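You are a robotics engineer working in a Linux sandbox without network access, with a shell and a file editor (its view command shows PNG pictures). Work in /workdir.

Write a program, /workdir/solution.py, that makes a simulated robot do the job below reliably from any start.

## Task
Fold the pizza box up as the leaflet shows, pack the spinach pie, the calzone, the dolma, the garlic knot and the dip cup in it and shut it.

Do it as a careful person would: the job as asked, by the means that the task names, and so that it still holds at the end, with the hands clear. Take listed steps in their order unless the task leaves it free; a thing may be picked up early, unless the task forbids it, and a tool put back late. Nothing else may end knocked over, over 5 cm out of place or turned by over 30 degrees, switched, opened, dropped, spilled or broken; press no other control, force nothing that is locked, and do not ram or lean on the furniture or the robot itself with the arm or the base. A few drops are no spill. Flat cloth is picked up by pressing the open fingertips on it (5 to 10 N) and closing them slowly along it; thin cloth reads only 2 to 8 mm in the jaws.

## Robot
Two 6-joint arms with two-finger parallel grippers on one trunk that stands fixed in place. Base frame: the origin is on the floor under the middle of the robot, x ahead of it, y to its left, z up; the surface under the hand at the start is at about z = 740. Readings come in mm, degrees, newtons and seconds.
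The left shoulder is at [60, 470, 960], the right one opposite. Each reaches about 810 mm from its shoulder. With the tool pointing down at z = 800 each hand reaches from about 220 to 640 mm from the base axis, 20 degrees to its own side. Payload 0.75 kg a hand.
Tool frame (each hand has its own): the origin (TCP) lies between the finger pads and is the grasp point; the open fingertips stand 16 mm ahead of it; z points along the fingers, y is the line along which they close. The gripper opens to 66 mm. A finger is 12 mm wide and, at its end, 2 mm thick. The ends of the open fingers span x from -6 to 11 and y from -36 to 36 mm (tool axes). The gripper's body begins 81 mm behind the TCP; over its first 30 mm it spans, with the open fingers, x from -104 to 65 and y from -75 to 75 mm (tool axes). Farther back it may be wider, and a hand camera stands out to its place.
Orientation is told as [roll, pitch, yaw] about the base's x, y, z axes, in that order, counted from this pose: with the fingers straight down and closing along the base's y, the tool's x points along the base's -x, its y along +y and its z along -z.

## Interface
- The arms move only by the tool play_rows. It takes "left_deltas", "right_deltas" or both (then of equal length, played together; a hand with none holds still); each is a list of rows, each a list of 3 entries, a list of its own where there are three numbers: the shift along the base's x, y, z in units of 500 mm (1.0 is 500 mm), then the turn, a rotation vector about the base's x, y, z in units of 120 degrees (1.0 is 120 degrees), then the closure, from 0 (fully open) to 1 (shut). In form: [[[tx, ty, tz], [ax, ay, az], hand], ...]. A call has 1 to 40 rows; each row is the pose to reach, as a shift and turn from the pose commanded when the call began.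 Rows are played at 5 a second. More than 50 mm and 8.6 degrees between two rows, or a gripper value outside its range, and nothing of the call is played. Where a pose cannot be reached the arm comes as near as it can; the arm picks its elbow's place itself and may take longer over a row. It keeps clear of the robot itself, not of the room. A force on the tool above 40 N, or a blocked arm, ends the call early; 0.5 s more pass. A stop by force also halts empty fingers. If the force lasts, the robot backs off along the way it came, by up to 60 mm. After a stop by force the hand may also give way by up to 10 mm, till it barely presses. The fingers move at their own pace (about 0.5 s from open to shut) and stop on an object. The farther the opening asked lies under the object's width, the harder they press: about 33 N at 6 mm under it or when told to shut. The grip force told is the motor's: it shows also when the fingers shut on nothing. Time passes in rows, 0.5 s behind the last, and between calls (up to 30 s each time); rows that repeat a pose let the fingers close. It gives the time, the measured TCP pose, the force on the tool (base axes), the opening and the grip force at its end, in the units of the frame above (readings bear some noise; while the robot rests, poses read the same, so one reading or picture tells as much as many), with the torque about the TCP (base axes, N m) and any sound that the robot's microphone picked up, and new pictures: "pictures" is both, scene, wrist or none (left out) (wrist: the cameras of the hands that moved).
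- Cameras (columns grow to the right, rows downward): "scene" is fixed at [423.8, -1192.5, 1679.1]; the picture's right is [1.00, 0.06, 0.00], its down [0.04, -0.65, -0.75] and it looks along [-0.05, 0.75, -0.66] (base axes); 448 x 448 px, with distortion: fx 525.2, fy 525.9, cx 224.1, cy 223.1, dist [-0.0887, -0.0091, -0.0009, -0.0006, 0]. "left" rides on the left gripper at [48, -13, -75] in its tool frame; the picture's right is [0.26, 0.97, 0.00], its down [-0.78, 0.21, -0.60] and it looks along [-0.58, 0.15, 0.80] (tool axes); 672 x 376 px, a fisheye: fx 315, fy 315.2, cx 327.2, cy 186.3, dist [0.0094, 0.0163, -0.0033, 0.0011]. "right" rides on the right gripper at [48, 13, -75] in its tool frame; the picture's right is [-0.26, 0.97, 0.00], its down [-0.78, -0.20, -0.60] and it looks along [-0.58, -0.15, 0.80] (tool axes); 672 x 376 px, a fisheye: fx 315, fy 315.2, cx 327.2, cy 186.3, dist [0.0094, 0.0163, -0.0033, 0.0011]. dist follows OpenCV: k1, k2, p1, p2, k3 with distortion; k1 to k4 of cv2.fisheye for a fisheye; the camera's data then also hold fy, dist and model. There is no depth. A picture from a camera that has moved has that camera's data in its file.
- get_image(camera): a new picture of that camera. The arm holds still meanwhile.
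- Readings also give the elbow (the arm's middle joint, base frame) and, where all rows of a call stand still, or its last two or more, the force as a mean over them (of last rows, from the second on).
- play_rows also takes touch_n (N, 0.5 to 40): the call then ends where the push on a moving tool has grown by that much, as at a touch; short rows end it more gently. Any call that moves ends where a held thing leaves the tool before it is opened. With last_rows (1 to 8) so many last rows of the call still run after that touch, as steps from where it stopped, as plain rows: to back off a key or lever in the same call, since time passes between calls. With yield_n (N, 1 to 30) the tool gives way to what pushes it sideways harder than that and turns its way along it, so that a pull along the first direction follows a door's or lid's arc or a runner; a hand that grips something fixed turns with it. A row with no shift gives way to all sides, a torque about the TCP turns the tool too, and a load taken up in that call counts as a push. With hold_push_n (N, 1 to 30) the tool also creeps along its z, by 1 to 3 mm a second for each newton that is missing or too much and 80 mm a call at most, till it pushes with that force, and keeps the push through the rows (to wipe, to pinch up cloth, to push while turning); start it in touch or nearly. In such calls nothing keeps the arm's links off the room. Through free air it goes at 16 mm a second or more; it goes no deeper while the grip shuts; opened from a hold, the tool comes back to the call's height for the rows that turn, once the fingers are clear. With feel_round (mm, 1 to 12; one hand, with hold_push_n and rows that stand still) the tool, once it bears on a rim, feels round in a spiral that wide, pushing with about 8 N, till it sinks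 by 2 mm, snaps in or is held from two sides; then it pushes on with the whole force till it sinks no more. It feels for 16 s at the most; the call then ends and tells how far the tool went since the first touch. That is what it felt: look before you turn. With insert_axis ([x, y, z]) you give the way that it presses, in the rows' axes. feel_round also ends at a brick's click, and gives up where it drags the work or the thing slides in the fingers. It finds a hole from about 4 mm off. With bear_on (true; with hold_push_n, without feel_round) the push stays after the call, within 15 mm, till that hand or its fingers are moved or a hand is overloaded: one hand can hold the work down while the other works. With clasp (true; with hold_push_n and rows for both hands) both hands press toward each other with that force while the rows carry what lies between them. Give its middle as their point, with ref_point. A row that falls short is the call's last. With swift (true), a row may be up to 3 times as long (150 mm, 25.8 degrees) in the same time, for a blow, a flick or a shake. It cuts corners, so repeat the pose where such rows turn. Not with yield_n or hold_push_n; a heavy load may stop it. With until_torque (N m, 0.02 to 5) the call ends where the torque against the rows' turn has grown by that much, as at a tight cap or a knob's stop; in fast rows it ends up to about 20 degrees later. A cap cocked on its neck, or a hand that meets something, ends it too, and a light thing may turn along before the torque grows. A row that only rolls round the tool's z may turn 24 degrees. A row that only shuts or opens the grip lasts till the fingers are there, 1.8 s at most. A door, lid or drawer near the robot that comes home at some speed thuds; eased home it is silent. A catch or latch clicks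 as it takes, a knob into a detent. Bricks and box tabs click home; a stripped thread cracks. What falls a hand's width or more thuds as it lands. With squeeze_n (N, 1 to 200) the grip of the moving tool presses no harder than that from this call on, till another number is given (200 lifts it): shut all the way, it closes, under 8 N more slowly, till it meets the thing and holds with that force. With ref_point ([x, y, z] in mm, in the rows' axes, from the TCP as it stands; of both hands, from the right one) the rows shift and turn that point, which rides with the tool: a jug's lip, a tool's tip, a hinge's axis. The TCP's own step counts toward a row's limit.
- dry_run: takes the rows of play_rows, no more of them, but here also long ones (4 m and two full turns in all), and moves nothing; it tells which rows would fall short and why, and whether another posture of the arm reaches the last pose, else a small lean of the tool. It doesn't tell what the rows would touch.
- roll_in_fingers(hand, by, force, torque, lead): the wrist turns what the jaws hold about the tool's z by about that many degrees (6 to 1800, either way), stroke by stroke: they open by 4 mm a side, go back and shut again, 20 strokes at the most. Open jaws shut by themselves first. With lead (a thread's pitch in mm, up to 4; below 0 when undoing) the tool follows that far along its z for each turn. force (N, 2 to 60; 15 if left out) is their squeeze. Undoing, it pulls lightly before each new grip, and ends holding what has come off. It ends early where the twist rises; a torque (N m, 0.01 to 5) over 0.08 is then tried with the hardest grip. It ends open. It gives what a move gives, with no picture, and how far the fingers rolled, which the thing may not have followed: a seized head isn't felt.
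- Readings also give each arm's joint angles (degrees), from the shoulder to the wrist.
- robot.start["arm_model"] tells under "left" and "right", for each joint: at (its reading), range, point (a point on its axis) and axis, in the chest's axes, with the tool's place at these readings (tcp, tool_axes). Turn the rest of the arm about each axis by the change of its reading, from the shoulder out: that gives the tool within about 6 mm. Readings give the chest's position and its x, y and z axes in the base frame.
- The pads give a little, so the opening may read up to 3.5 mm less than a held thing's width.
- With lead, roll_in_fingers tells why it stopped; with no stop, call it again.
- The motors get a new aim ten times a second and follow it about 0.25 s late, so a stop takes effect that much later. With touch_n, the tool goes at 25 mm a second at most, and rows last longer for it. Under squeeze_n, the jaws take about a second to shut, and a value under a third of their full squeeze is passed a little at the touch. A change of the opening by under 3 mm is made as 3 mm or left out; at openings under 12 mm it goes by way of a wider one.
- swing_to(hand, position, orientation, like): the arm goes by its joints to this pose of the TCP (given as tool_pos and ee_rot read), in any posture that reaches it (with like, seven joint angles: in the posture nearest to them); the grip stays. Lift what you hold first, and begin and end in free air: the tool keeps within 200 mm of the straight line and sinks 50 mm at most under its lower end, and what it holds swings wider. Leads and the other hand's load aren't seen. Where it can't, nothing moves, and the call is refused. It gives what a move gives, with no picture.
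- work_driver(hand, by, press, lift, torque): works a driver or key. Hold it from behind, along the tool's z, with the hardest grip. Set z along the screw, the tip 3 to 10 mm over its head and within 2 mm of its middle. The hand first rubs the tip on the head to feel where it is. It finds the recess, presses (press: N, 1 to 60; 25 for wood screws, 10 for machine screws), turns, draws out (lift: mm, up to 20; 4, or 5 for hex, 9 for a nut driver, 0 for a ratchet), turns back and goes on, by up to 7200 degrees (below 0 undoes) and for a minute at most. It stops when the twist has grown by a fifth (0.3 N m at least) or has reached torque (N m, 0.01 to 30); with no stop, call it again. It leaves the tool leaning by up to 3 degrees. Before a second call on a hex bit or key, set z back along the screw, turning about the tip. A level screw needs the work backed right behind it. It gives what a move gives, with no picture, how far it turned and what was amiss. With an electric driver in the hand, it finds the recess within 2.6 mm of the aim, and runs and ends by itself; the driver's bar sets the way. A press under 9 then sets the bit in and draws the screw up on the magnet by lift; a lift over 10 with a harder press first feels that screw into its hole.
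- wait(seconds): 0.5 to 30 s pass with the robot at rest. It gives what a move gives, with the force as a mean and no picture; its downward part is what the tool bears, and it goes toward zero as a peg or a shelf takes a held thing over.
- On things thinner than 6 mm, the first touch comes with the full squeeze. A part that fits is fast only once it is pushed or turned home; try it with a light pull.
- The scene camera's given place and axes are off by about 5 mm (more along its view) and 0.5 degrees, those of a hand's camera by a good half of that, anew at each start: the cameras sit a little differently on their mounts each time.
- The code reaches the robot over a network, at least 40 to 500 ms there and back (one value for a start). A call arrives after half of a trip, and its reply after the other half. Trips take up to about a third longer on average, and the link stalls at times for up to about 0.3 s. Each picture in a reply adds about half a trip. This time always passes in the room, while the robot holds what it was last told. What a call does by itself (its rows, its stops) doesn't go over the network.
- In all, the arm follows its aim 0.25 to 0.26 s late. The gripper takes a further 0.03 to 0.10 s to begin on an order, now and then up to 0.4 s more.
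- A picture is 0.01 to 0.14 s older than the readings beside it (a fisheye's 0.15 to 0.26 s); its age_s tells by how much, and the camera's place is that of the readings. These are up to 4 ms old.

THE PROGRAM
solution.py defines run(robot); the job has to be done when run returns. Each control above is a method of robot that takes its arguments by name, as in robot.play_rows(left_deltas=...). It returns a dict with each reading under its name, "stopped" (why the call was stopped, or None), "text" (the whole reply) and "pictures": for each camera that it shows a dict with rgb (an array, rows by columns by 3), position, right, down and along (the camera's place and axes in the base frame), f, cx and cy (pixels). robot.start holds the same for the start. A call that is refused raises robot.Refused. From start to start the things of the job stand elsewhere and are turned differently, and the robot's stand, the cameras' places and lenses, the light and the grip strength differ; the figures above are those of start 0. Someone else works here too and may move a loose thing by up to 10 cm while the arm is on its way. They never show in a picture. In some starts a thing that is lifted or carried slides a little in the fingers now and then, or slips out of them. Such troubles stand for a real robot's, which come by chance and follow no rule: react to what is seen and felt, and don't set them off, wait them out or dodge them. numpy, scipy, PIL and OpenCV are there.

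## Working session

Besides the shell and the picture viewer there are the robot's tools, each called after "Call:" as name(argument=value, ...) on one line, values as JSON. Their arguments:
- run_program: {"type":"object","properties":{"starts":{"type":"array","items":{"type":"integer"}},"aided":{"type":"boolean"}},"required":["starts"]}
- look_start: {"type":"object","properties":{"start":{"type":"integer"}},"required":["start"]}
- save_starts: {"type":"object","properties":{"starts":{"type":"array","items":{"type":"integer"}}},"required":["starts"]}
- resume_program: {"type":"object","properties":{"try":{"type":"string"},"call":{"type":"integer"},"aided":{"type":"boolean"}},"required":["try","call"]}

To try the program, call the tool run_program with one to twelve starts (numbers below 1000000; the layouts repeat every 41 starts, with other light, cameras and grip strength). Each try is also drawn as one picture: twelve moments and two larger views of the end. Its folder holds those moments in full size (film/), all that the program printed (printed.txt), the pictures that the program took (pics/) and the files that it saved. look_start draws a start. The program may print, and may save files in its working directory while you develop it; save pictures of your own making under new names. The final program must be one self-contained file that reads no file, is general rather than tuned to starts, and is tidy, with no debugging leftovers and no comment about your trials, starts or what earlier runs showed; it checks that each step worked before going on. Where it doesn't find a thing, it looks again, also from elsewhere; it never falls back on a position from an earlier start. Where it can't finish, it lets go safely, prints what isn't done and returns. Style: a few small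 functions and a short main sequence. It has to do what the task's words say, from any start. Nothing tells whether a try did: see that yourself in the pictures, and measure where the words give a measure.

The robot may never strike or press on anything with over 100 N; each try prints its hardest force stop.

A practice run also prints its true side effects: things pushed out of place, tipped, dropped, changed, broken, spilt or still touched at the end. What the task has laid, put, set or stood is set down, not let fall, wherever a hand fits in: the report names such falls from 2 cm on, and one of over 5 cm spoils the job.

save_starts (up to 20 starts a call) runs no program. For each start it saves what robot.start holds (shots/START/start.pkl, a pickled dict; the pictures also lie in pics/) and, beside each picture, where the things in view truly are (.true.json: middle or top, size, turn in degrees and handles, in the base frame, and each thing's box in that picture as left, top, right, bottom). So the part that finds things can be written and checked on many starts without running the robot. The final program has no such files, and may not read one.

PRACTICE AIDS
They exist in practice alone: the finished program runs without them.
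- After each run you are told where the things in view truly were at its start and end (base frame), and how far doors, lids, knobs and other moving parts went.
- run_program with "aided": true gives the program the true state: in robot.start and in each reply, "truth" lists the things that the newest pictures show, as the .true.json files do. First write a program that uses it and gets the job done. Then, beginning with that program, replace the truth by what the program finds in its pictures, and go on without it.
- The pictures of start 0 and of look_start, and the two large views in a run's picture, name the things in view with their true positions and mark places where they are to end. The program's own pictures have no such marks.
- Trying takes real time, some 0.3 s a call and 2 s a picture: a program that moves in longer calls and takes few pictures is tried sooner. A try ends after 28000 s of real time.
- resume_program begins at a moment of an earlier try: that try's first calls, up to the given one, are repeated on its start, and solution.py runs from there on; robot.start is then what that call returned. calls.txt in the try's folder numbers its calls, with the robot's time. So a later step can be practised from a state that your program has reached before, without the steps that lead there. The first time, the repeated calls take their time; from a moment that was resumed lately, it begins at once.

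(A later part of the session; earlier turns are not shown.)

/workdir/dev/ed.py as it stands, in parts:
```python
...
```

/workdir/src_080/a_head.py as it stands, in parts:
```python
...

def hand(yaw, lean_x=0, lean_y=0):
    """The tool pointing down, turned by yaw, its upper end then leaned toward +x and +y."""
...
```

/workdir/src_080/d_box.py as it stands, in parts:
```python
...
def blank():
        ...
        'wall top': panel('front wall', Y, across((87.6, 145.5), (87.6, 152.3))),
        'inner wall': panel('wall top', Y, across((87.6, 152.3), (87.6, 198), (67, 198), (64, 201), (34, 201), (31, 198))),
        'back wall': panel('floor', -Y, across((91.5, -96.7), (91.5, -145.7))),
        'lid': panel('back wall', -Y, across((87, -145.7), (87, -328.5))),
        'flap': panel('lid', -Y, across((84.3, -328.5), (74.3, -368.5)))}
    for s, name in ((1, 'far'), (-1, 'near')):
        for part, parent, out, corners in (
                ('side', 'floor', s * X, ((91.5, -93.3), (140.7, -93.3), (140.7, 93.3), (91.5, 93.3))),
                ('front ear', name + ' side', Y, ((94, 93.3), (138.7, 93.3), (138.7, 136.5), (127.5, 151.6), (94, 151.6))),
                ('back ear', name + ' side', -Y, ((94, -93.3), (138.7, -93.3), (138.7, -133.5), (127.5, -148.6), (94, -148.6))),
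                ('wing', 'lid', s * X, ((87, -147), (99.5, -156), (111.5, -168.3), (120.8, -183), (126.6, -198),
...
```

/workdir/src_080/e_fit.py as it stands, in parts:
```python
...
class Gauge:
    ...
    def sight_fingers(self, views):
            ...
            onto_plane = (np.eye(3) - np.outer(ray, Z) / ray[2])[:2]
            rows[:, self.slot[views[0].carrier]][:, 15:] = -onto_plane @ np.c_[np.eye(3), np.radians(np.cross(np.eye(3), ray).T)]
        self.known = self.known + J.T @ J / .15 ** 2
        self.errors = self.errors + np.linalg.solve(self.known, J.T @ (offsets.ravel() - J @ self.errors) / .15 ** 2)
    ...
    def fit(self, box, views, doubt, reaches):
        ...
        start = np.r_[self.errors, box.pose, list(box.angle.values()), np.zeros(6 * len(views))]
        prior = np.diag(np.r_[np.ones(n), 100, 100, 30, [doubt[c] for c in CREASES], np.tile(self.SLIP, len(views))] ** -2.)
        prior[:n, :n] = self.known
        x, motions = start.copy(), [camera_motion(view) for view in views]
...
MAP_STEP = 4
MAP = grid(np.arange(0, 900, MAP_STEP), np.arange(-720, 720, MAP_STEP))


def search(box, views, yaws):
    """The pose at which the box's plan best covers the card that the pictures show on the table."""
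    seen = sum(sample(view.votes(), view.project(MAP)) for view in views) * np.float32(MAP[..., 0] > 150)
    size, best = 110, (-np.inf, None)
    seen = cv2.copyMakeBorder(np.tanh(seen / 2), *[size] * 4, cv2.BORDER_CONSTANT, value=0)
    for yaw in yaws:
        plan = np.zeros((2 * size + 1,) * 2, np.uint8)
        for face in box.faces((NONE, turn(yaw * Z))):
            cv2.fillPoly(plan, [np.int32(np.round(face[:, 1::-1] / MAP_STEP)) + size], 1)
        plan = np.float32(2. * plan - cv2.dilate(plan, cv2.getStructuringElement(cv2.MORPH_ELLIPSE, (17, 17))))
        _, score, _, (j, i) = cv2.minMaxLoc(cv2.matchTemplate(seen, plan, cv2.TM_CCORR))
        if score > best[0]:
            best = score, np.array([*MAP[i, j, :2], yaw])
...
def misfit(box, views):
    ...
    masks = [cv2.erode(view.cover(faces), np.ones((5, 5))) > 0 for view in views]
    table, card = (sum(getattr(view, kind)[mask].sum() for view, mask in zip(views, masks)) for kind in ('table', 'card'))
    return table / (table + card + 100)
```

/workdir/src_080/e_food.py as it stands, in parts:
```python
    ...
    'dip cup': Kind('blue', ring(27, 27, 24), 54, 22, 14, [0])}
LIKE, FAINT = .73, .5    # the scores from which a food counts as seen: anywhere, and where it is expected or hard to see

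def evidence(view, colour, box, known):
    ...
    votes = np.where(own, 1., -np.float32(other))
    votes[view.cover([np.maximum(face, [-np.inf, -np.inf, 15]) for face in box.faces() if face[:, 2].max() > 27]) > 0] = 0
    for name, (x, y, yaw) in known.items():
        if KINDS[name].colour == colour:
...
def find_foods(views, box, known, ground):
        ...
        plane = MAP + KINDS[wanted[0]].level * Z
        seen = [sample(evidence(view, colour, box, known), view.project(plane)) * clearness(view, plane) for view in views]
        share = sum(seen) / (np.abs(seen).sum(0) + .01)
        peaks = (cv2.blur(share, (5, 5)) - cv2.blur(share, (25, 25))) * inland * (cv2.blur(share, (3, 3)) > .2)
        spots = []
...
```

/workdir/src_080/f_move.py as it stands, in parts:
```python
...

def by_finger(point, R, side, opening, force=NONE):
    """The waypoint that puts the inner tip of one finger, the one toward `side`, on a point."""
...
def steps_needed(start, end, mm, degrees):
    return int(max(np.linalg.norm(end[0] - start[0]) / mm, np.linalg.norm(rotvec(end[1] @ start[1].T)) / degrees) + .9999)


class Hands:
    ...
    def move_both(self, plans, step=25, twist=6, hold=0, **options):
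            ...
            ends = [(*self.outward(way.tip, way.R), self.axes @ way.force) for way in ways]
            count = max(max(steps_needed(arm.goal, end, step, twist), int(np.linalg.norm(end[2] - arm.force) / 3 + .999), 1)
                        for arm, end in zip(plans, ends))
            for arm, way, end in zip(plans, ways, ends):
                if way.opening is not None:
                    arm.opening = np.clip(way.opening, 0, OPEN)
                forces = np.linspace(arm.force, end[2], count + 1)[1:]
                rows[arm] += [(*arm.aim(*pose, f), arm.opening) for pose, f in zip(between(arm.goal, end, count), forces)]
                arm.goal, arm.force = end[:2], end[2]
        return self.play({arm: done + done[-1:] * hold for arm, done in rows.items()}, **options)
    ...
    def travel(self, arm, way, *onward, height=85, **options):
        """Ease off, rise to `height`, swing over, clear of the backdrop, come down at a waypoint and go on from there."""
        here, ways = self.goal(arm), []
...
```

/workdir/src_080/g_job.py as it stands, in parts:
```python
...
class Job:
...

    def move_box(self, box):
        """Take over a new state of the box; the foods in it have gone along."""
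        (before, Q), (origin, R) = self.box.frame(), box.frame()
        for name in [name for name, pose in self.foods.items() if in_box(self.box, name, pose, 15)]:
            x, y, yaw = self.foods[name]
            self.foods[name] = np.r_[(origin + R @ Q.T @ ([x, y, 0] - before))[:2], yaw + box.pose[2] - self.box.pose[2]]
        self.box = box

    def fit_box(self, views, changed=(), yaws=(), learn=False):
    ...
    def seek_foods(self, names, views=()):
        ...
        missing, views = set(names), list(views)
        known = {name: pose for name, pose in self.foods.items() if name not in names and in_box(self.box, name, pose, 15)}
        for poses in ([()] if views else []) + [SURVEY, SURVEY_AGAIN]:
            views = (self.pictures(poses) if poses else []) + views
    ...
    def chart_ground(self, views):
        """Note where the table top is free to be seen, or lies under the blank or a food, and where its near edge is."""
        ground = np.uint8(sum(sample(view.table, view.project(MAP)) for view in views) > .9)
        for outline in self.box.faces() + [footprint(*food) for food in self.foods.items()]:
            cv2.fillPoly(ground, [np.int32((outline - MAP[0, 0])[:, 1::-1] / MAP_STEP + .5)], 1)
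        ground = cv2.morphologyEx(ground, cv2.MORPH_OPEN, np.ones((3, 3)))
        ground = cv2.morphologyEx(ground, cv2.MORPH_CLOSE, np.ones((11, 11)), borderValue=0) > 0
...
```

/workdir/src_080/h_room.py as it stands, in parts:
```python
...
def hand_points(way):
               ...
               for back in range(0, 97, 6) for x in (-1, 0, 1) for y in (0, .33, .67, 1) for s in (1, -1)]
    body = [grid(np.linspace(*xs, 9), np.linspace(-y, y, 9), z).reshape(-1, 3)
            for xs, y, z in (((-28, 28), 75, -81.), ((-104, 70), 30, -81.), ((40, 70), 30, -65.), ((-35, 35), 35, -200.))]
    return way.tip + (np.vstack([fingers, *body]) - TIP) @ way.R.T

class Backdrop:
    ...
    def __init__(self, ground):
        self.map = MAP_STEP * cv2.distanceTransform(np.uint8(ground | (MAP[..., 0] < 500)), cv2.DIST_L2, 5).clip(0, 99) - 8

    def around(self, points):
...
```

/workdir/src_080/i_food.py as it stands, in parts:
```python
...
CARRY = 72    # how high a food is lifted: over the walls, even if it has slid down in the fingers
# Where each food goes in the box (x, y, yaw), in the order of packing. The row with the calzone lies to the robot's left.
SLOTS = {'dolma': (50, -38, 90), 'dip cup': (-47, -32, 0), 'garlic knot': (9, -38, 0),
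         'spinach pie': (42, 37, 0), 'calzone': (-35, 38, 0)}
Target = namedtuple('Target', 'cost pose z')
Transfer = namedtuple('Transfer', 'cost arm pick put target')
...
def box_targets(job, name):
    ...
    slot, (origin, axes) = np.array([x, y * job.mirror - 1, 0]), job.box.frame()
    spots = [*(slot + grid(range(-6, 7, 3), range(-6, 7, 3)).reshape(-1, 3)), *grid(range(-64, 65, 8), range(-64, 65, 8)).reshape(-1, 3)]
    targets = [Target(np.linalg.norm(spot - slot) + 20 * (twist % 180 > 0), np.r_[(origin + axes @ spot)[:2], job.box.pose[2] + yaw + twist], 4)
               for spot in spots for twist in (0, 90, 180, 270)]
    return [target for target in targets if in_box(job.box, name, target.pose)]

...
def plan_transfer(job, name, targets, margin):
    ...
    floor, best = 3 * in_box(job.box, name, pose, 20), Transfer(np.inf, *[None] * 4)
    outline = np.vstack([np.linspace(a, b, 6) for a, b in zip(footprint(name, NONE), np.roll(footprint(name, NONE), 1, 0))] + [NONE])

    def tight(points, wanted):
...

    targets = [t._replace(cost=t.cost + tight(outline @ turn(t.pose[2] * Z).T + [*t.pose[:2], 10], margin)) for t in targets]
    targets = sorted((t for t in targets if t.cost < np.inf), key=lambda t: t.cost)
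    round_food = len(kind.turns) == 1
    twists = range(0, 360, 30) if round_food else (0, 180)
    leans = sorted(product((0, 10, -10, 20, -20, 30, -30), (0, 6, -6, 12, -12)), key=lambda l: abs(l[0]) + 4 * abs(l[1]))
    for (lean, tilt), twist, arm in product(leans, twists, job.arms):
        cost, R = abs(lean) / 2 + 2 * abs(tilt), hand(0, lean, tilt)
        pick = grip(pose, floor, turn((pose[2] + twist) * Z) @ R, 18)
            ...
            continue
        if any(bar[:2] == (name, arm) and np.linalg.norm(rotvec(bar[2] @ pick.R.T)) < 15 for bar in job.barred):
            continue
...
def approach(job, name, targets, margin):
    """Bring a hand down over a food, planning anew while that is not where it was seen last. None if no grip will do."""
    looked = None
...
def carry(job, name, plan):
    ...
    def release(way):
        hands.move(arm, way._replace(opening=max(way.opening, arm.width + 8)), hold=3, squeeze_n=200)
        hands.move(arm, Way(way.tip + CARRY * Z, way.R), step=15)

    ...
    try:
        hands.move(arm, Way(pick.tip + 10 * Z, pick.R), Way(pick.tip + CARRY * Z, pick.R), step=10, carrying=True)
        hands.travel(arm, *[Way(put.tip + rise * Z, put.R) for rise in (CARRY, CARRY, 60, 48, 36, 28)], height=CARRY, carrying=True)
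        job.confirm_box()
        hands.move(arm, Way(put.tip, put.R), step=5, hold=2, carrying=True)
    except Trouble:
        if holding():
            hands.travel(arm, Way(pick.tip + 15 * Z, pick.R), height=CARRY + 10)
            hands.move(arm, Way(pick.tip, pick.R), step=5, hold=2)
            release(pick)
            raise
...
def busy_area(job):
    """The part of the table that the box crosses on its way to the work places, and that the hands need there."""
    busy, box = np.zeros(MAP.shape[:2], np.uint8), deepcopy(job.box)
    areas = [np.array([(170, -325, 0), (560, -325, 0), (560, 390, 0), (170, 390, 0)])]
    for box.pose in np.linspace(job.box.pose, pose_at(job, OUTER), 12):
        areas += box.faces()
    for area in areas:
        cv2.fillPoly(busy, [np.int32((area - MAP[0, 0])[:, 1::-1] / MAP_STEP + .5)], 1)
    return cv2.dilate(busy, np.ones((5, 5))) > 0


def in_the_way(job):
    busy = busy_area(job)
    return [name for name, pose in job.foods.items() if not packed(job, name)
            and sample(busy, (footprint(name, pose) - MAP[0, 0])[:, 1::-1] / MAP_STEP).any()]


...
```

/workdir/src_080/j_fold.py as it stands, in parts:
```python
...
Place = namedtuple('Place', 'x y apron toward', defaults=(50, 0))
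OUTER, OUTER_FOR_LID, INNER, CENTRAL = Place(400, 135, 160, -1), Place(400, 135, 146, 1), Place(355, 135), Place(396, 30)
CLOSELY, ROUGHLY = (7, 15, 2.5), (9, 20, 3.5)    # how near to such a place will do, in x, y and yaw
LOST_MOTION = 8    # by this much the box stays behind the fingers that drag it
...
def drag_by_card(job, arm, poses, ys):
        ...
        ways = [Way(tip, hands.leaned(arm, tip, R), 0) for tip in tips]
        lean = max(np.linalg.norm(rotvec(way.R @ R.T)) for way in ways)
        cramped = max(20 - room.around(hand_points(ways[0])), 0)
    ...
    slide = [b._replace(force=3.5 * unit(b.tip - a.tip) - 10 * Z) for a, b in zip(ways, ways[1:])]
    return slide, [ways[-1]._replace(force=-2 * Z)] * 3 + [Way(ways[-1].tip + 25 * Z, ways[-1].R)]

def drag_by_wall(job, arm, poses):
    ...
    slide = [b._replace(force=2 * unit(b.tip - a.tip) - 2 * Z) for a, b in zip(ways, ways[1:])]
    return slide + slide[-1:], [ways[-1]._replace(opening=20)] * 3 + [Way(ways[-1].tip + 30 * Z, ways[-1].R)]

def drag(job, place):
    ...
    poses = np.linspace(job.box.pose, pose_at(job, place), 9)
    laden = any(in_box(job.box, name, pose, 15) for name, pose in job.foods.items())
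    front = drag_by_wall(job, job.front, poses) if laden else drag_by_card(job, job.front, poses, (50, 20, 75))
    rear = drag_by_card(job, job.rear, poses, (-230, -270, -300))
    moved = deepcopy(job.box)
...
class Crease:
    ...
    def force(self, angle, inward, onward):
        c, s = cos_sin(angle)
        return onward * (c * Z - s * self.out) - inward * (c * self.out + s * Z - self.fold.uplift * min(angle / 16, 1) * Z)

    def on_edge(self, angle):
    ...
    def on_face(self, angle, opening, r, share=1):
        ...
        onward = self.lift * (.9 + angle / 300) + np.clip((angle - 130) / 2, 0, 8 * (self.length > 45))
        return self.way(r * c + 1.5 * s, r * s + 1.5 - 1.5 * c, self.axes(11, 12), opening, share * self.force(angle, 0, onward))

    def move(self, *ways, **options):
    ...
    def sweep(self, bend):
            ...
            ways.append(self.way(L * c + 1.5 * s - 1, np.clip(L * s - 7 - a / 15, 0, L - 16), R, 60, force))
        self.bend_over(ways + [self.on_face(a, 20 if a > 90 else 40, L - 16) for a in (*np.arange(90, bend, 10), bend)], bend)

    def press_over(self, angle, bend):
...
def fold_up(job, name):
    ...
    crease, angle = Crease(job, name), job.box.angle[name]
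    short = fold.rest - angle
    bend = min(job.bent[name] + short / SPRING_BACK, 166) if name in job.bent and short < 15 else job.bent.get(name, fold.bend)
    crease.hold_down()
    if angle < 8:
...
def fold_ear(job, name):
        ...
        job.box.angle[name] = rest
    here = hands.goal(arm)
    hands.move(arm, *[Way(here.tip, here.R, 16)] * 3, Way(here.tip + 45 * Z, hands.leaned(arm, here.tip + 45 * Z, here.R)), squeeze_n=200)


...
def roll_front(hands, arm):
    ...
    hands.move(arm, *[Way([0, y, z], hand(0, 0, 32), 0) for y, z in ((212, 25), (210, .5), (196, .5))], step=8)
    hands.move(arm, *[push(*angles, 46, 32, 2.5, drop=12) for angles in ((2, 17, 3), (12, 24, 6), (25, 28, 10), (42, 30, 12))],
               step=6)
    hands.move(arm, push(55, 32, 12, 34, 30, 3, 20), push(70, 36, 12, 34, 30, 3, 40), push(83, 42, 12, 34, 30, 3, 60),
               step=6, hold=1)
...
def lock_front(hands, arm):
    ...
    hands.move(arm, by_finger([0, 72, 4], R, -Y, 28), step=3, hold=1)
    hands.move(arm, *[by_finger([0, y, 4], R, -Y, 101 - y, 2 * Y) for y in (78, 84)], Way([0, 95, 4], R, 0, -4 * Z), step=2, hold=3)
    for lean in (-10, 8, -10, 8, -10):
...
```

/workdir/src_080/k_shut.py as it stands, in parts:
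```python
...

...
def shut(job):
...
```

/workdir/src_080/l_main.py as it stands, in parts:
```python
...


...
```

```bash
cd /workdir/dev; python3 - <<'E'
from ed import sub
sub('d_box', """        'inner wall': panel('wall top', Y, across((87.6, 152.3), (87.6, 198), (67, 198), (64, 201), (34, 201), (31, 198))),
""", """        'inner wall': panel('wall top', Y, across((87.6, 152.3), (87.6, 198),
                                                  (67, 198), (64, 201), (34, 201), (31, 198))),
""")
sub('d_box', """    for s, name in ((1, 'far'), (-1, 'near')):
""", """    for s, name in ((1, 'far'), (-1, 'near')):
        side = name + ' side'
""")
sub('d_box', "('front ear', name + ' side', Y,", "('front ear', side, Y,")
sub('d_box', "('back ear', name + ' side', -Y,", "('back ear', side, -Y,")
sub('e_fit', """            rows[:, self.slot[views[0].carrier]][:, 15:] = -onto_plane @ np.c_[np.eye(3), np.radians(np.cross(np.eye(3), ray).T)]
""", """            motion = np.c_[np.eye(3), np.radians(np.cross(np.eye(3), ray).T)]
            rows[:, self.slot[views[0].carrier]][:, 15:] = -onto_plane @ motion
""")
sub('e_fit', """        prior = np.diag(np.r_[np.ones(n), 100, 100, 30, [doubt[c] for c in CREASES], np.tile(self.SLIP, len(views))] ** -2.)
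""", """        spread = np.r_[np.ones(n), 100, 100, 30, [doubt[c] for c in CREASES], np.tile(self.SLIP, len(views))]
        prior = np.diag(spread ** -2.)
""")
sub('e_fit', """    table, card = (sum(getattr(view, kind)[mask].sum() for view, mask in zip(views, masks)) for kind in ('table', 'card'))
""", """    table, card = np.sum([(view.table[mask].sum(), view.card[mask].sum()) for view, mask in zip(views, masks)], axis=0)
""")
sub('e_fit', """MAP = grid(np.arange(0, 900, MAP_STEP), np.arange(-720, 720, MAP_STEP))

""", """MAP = grid(np.arange(0, 900, MAP_STEP), np.arange(-720, 720, MAP_STEP))


def on_map(points):
    return (points - MAP[0, 0])[:, 1::-1] / MAP_STEP


def charted(outlines):
    \"\"\"The cells of the map that lie within these outlines.\"\"\"
    cells = np.zeros(MAP.shape[:2], np.uint8)
    for outline in outlines:
        cv2.fillPoly(cells, [np.int32(on_map(outline) + .5)], 1)
    return cells

""")
sub('g_job', """        ground = np.uint8(sum(sample(view.table, view.project(MAP)) for view in views) > .9)
        for outline in self.box.faces() + [footprint(*food) for food in self.foods.items()]:
            cv2.fillPoly(ground, [np.int32((outline - MAP[0, 0])[:, 1::-1] / MAP_STEP + .5)], 1)
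""", """        ground = charted(self.box.faces() + [footprint(*food) for food in self.foods.items()])
        ground[sum(sample(view.table, view.project(MAP)) for view in views) > .9] = 1
""")
sub('i_food', """    busy, box = np.zeros(MAP.shape[:2], np.uint8), deepcopy(job.box)
    areas = [np.array([(170, -325, 0), (560, -325, 0), (560, 390, 0), (170, 390, 0)])]
    for box.pose in np.linspace(job.box.pose, pose_at(job, OUTER), 12):
        areas += box.faces()
    for area in areas:
        cv2.fillPoly(busy, [np.int32((area - MAP[0, 0])[:, 1::-1] / MAP_STEP + .5)], 1)
    return cv2.dilate(busy, np.ones((5, 5))) > 0
""", """    areas, box = [np.array([(170, -325, 0), (560, -325, 0), (560, 390, 0), (170, 390, 0)])], deepcopy(job.box)
    for box.pose in np.linspace(job.box.pose, pose_at(job, OUTER), 12):
        areas += box.faces()
    return cv2.dilate(charted(areas), np.ones((5, 5))) > 0
""")
sub('i_food', """    return [name for name, pose in job.foods.items() if not packed(job, name)
            and sample(busy, (footprint(name, pose) - MAP[0, 0])[:, 1::-1] / MAP_STEP).any()]
""", """    return [name for name, pose in job.foods.items()
            if not packed(job, name) and sample(busy, on_map(footprint(name, pose))).any()]
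""")
sub('e_food', "# the scores from which a food counts as seen: anywhere, and where it is expected or hard to see", "# the scores from which a food counts as seen: anywhere; where it is expected or hard to see")
sub('e_food', """    votes[view.cover([np.maximum(face, [-np.inf, -np.inf, 15]) for face in box.faces() if face[:, 2].max() > 27]) > 0] = 0
""", """    standing = [np.maximum(face, [-np.inf, -np.inf, 15]) for face in box.faces() if face[:, 2].max() > 27]
    votes[view.cover(standing) > 0] = 0
""")
sub('e_food', """        seen = [sample(evidence(view, colour, box, known), view.project(plane)) * clearness(view, plane) for view in views]
""", """        seen = [sample(evidence(view, colour, box, known), view.project(plane)) * clearness(view, plane)
                for view in views]
""")
sub('f_move', """    return int(max(np.linalg.norm(end[0] - start[0]) / mm, np.linalg.norm(rotvec(end[1] @ start[1].T)) / degrees) + .9999)
""", """    return int(max(np.linalg.norm(end[0] - start[0]) / mm, angle_between(start[1], end[1]) / degrees) + .9999)
""")
sub('a_head', """def hand(yaw""", """def angle_between(Q, R):
    return np.linalg.norm(rotvec(R @ Q.T))


def hand(yaw""")
sub('i_food', "np.linalg.norm(rotvec(bar[2] @ pick.R.T)) < 15", "angle_between(bar[2], pick.R) < 15")
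sub('j_fold', "np.linalg.norm(rotvec(way.R @ R.T))", "angle_between(way.R, R)")
sub('f_move', """            count = max(max(steps_needed(arm.goal, end, step, twist), int(np.linalg.norm(end[2] - arm.force) / 3 + .999), 1)
                        for arm, end in zip(plans, ends))
""", """            count = max(1, *(steps_needed(arm.goal, end, step, twist) for arm, end in zip(plans, ends)),
                        *(int(np.linalg.norm(end[2] - arm.force) / 3 + .999) for arm, end in zip(plans, ends)))
""")
sub('f_move', """                forces = np.linspace(arm.force, end[2], count + 1)[1:]
                rows[arm] += [(*arm.aim(*pose, f), arm.opening) for pose, f in zip(between(arm.goal, end, count), forces)]
""", """                poses, forces = between(arm.goal, end, count), np.linspace(arm.force, end[2], count + 1)[1:]
                rows[arm] += [(*arm.aim(*pose, force), arm.opening) for pose, force in zip(poses, forces)]
""")
sub('f_move', "Ease off, rise to `height`, swing over, clear of the backdrop, come down at a waypoint and go on from there.", "Ease off, rise to `height`, swing over clear of the backdrop, come down at a waypoint and go onward.")
sub('g_job', """        (before, Q), (origin, R) = self.box.frame(), box.frame()
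        for name in [name for name, pose in self.foods.items() if in_box(self.box, name, pose, 15)]:
            x, y, yaw = self.foods[name]
            self.foods[name] = np.r_[(origin + R @ Q.T @ ([x, y, 0] - before))[:2], yaw + box.pose[2] - self.box.pose[2]]
        self.box = box
""", """        (before, Q), (origin, R), turned = self.box.frame(), box.frame(), box.pose[2] - self.box.pose[2]
        for name, (x, y, yaw) in self.contents().items():
            self.foods[name] = np.r_[(origin + R @ Q.T @ ([x, y, 0] - before))[:2], yaw + turned]
        self.box = box
""")
sub('g_job', """    def move_box(self, box):""", """    def contents(self):
        return {name: pose for name, pose in self.foods.items() if in_box(self.box, name, pose, 15)}

    def move_box(self, box):""")
sub('g_job', """        known = {name: pose for name, pose in self.foods.items() if name not in names and in_box(self.box, name, pose, 15)}
""", """        known = {name: pose for name, pose in self.contents().items() if name not in names}
""")
sub('j_fold', """    laden = any(in_box(job.box, name, pose, 15) for name, pose in job.foods.items())
    front = drag_by_wall(job, job.front, poses) if laden else drag_by_card(job, job.front, poses, (50, 20, 75))
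""", """    if job.contents():
        front = drag_by_wall(job, job.front, poses)
    else:
        front = drag_by_card(job, job.front, poses, (50, 20, 75))
""")
sub('g_job', "Note where the table top is free to be seen, or lies under the blank or a food, and where its near edge is.", "Note where the table top shows, or lies under the blank or a food, and where its near edge is.")
sub('h_room', """    body = [grid(np.linspace(*xs, 9), np.linspace(-y, y, 9), z).reshape(-1, 3)
            for xs, y, z in (((-28, 28), 75, -81.), ((-104, 70), 30, -81.), ((40, 70), 30, -65.), ((-35, 35), 35, -200.))]
""", """    slabs = ((-28, 28), 75, -81.), ((-104, 70), 30, -81.), ((40, 70), 30, -65.), ((-35, 35), 35, -200.)
    body = [grid(np.linspace(*xs, 9), np.linspace(-y, y, 9), z).reshape(-1, 3) for xs, y, z in slabs]
""")
sub('h_room', """        self.map = MAP_STEP * cv2.distanceTransform(np.uint8(ground | (MAP[..., 0] < 500)), cv2.DIST_L2, 5).clip(0, 99) - 8
""", """        free = np.uint8(ground | (MAP[..., 0] < 500))
        self.map = MAP_STEP * cv2.distanceTransform(free, cv2.DIST_L2, 5).clip(0, 99) - 8
""")
sub('i_food', "# Where each food goes in the box (x, y, yaw), in the order of packing. The row with the calzone lies to the robot's left.", "# Where each food goes in the box (x, y, yaw), in the order of packing; here y is always toward the robot's left.")
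sub('i_food', """    spots = [*(slot + grid(range(-6, 7, 3), range(-6, 7, 3)).reshape(-1, 3)), *grid(range(-64, 65, 8), range(-64, 65, 8)).reshape(-1, 3)]
    targets = [Target(np.linalg.norm(spot - slot) + 20 * (twist % 180 > 0), np.r_[(origin + axes @ spot)[:2], job.box.pose[2] + yaw + twist], 4)
               for spot in spots for twist in (0, 90, 180, 270)]
""", """    fine, coarse = (grid(steps, steps).reshape(-1, 3) for steps in (range(-6, 7, 3), range(-64, 65, 8)))
    targets = [Target(np.linalg.norm(spot - slot) + 20 * (twist % 180 > 0),
                      np.r_[(origin + axes @ spot)[:2], job.box.pose[2] + yaw + twist], 4)
               for spot in [*(slot + fine), *coarse] for twist in (0, 90, 180, 270)]
""")
sub('i_food', """    outline = np.vstack([np.linspace(a, b, 6) for a, b in zip(footprint(name, NONE), np.roll(footprint(name, NONE), 1, 0))] + [NONE])
""", """    corners = footprint(name, NONE)
    outline = np.vstack([*np.linspace(corners, np.roll(corners, 1, 0), 6), NONE])
""")
sub('i_food', """    targets = [t._replace(cost=t.cost + tight(outline @ turn(t.pose[2] * Z).T + [*t.pose[:2], 10], margin)) for t in targets]
""", """    targets = [t._replace(cost=t.cost + tight(outline @ turn(t.pose[2] * Z).T + [*t.pose[:2], 10], margin))
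               for t in targets]
""")
sub('i_food', """    leans = sorted(product((0, 10, -10, 20, -20, 30, -30), (0, 6, -6, 12, -12)), key=lambda l: abs(l[0]) + 4 * abs(l[1]))
    for (lean, tilt), twist, arm in product(leans, twists, job.arms):
""", """    for (lean, tilt), twist, arm in product(LEANS, twists, job.arms):
""")
sub('i_food', """Target = namedtuple(""", """# How far the hand may lean along its jaws and across them, the most upright first.
LEANS = sorted(product((0, 10, -10, 20, -20, 30, -30), (0, 6, -6, 12, -12)), key=lambda a: abs(a[0]) + 4 * abs(a[1]))
Target = namedtuple(""")
sub('i_food', "Bring a hand down over a food, planning anew while that is not where it was seen last. None if no grip will do.", "Bring a hand over a food, planning anew while that is not where it was seen last. None if no grip will do.")
sub('f_move', """def by_finger(""", """def above(way, rise):
    return Way(way.tip + rise * Z, way.R)


def by_finger(""")
sub('i_food', """        hands.move(arm, Way(pick.tip + 10 * Z, pick.R), Way(pick.tip + CARRY * Z, pick.R), step=10, carrying=True)
        hands.travel(arm, *[Way(put.tip + rise * Z, put.R) for rise in (CARRY, CARRY, 60, 48, 36, 28)], height=CARRY, carrying=True)
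        job.confirm_box()
        hands.move(arm, Way(put.tip, put.R), step=5, hold=2, carrying=True)
""", """        hands.move(arm, above(pick, 10), above(pick, CARRY), step=10, carrying=True)
        hands.travel(arm, *[above(put, rise) for rise in (CARRY, CARRY, 60, 48, 36, 28)], height=CARRY, carrying=True)
        job.confirm_box()
        hands.move(arm, above(put, 0), step=5, hold=2, carrying=True)
""")
sub('i_food', """            hands.travel(arm, Way(pick.tip + 15 * Z, pick.R), height=CARRY + 10)
            hands.move(arm, Way(pick.tip, pick.R), step=5, hold=2)
""", """            hands.travel(arm, above(pick, 15), height=CARRY + 10)
            hands.move(arm, above(pick, 0), step=5, hold=2)
""")
sub('i_food', "hands.move(arm, Way(way.tip + CARRY * Z, way.R), step=15)", "hands.move(arm, above(way, CARRY), step=15)")
sub('j_fold', """OUTER, OUTER_FOR_LID, INNER, CENTRAL = Place(400, 135, 160, -1), Place(400, 135, 146, 1), Place(355, 135), Place(396, 30)
""", """OUTER, OUTER_FOR_LID = Place(400, 135, 160, -1), Place(400, 135, 146, 1)
INNER, CENTRAL = Place(355, 135), Place(396, 30)
""")
sub('j_fold', "[Way(ways[-1].tip + 25 * Z, ways[-1].R)]", "[above(ways[-1], 25)]")
sub('j_fold', "[Way(ways[-1].tip + 30 * Z, ways[-1].R)]", "[above(ways[-1], 30)]")
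sub('j_fold', """        c, s = cos_sin(angle)
        return onward * (c * Z - s * self.out) - inward * (c * self.out + s * Z - self.fold.uplift * min(angle / 16, 1) * Z)
""", """        (c, s), uplift = cos_sin(angle), self.fold.uplift * min(angle / 16, 1)
        return onward * (c * Z - s * self.out) - inward * (c * self.out + (s - uplift) * Z)
""")
sub('j_fold', """        return self.way(r * c + 1.5 * s, r * s + 1.5 - 1.5 * c, self.axes(11, 12), opening, share * self.force(angle, 0, onward))
""", """        force = share * self.force(angle, 0, onward)
        return self.way(r * c + 1.5 * s, r * s + 1.5 - 1.5 * c, self.axes(11, 12), opening, force)
""")
sub('j_fold', """        self.bend_over(ways + [self.on_face(a, 20 if a > 90 else 40, L - 16) for a in (*np.arange(90, bend, 10), bend)], bend)
""", """        ways += [self.on_face(a, 20 if a > 90 else 40, L - 16) for a in (*np.arange(90, bend, 10), bend)]
        self.bend_over(ways, bend)
""")
sub('j_fold', """    short = fold.rest - angle
    bend = min(job.bent[name] + short / SPRING_BACK, 166) if name in job.bent and short < 15 else job.bent.get(name, fold.bend)
""", """    bend, short = job.bent.get(name, fold.bend), fold.rest - angle
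    if name in job.bent and short < 15:
        bend = min(bend + short / SPRING_BACK, 166)
""")
sub('j_fold', """    here = hands.goal(arm)
    hands.move(arm, *[Way(here.tip, here.R, 16)] * 3, Way(here.tip + 45 * Z, hands.leaned(arm, here.tip + 45 * Z, here.R)), squeeze_n=200)
""", """    tip, R = hands.goal(arm)[:2]
    hands.move(arm, *[Way(tip, R, 16)] * 3, Way(tip + 45 * Z, hands.leaned(arm, tip + 45 * Z, R)), squeeze_n=200)
""")
sub('j_fold', """    hands.move(arm, *[push(*angles, 46, 32, 2.5, drop=12) for angles in ((2, 17, 3), (12, 24, 6), (25, 28, 10), (42, 30, 12))],
               step=6)
""", """    hands.move(arm, *[push(*angles, 46, 32, 2.5, drop=12)
                      for angles in ((2, 17, 3), (12, 24, 6), (25, 28, 10), (42, 30, 12))], step=6)
""")
sub('j_fold', """    hands.move(arm, *[by_finger([0, y, 4], R, -Y, 101 - y, 2 * Y) for y in (78, 84)], Way([0, 95, 4], R, 0, -4 * Z), step=2, hold=3)
""", """    hands.move(arm, *[by_finger([0, y, 4], R, -Y, 101 - y, 2 * Y) for y in (78, 84)], Way([0, 95, 4], R, 0, -4 * Z),
               step=2, hold=3)
""")
sub('k_shut', """        return Way(on_lid(.5 * total, .5 * total, 183) + 10 * toward_back(total + flap), hand(0, 0, flap - 90 + total), opening, force)
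""", """        tip = on_lid(.5 * total, .5 * total, 183) + 10 * toward_back(total + flap)
        return Way(tip, hand(0, 0, flap - 90 + total), opening, force)
""")
sub('k_shut', """               Way([-40, 220, 110], hand(0, -10, 0)), Way([0, 190, 110], hand(0, 10, 25)), Way([0, 150, 100], hand(0, 0, 25), 0))
""", """               Way([-40, 220, 110], hand(0, -10, 0)), Way([0, 190, 110], hand(0, 10, 25)),
               Way([0, 150, 100], hand(0, 0, 25), 0))
""")
sub('l_main', """            clear = tip - 45 * R[:, 2]
            with suppress(Trouble):
                job.table.move(arm, Way(tip, R, arm.width + 8), Way(tip, R), Way(clear, job.table.leaned(arm, clear, R)),
                               step=8, squeeze_n=200)
""", """            clear = job.table.held_back(arm, tip - 45 * R[:, 2], R, np.inf)
            with suppress(Trouble):
                job.table.move(arm, Way(tip, R, arm.width + 8), Way(tip, R), clear, step=8, squeeze_n=200)
""")
E
cd /workdir; awk 'length > 120 {print FILENAME":"FNR":"length": "$0}' src/*.py; cat src/[a-z]_*.py > /tmp/final.py; wc /tmp/final.py; python3 -c "
import ast,builtins
src=open('/tmp/final.py').read(); t=ast.parse(src)
defined=set(dir(builtins)); used={}
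for n in ast.walk(t):
    if isinstance(n,(ast.FunctionDef,ast.ClassDef)): defined.add(n.name)
    elif isinstance(n,ast.arg): defined.add(n.arg)
    elif isinstance(n,ast.alias): defined.add(n.asname or n.name)
    elif isinstance(n,ast.ExceptHandler) and n.name: defined.add(n.name)
    elif isinstance(n,ast.Name):
        if isinstance(n.ctx,ast.Store): defined.add(n.id)
        else: used[n.id]=1
    if isinstance(n,ast.Attribute): used[n.attr]=1
print('undefined',[n.id for n in ast.walk(t) if isinstance(n,ast.Name) and n.id not in defined])
print('unused',sorted(defined-set(dir(builtins))-set(used)))
"; python3 --version
```

```text
 1726 11007 83415 /tmp/final.py
undefined []
unused ['_', '__init__', 'run']
Python 3.13.15
```

```bash
cd /workdir; cat src/[a-z]_*.py > solution.py; tail -15 solution.py
```

```text
        print(f'The hands could not be drawn back fully: {trouble}.')


def run(robot):
    job, left = None, stages()
    try:
        job = survey(robot, robot.start)
        while left:
            achieve(job, left[0])
            del left[0]
    except (Trouble, robot.Refused) as trouble:
        print(f'Stopped: {trouble}.')
        print('Not done:', ', '.join(step.what for stage in left for step in stage if not (job and step.done(job))))
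    if job:
        stand_clear(job)
```

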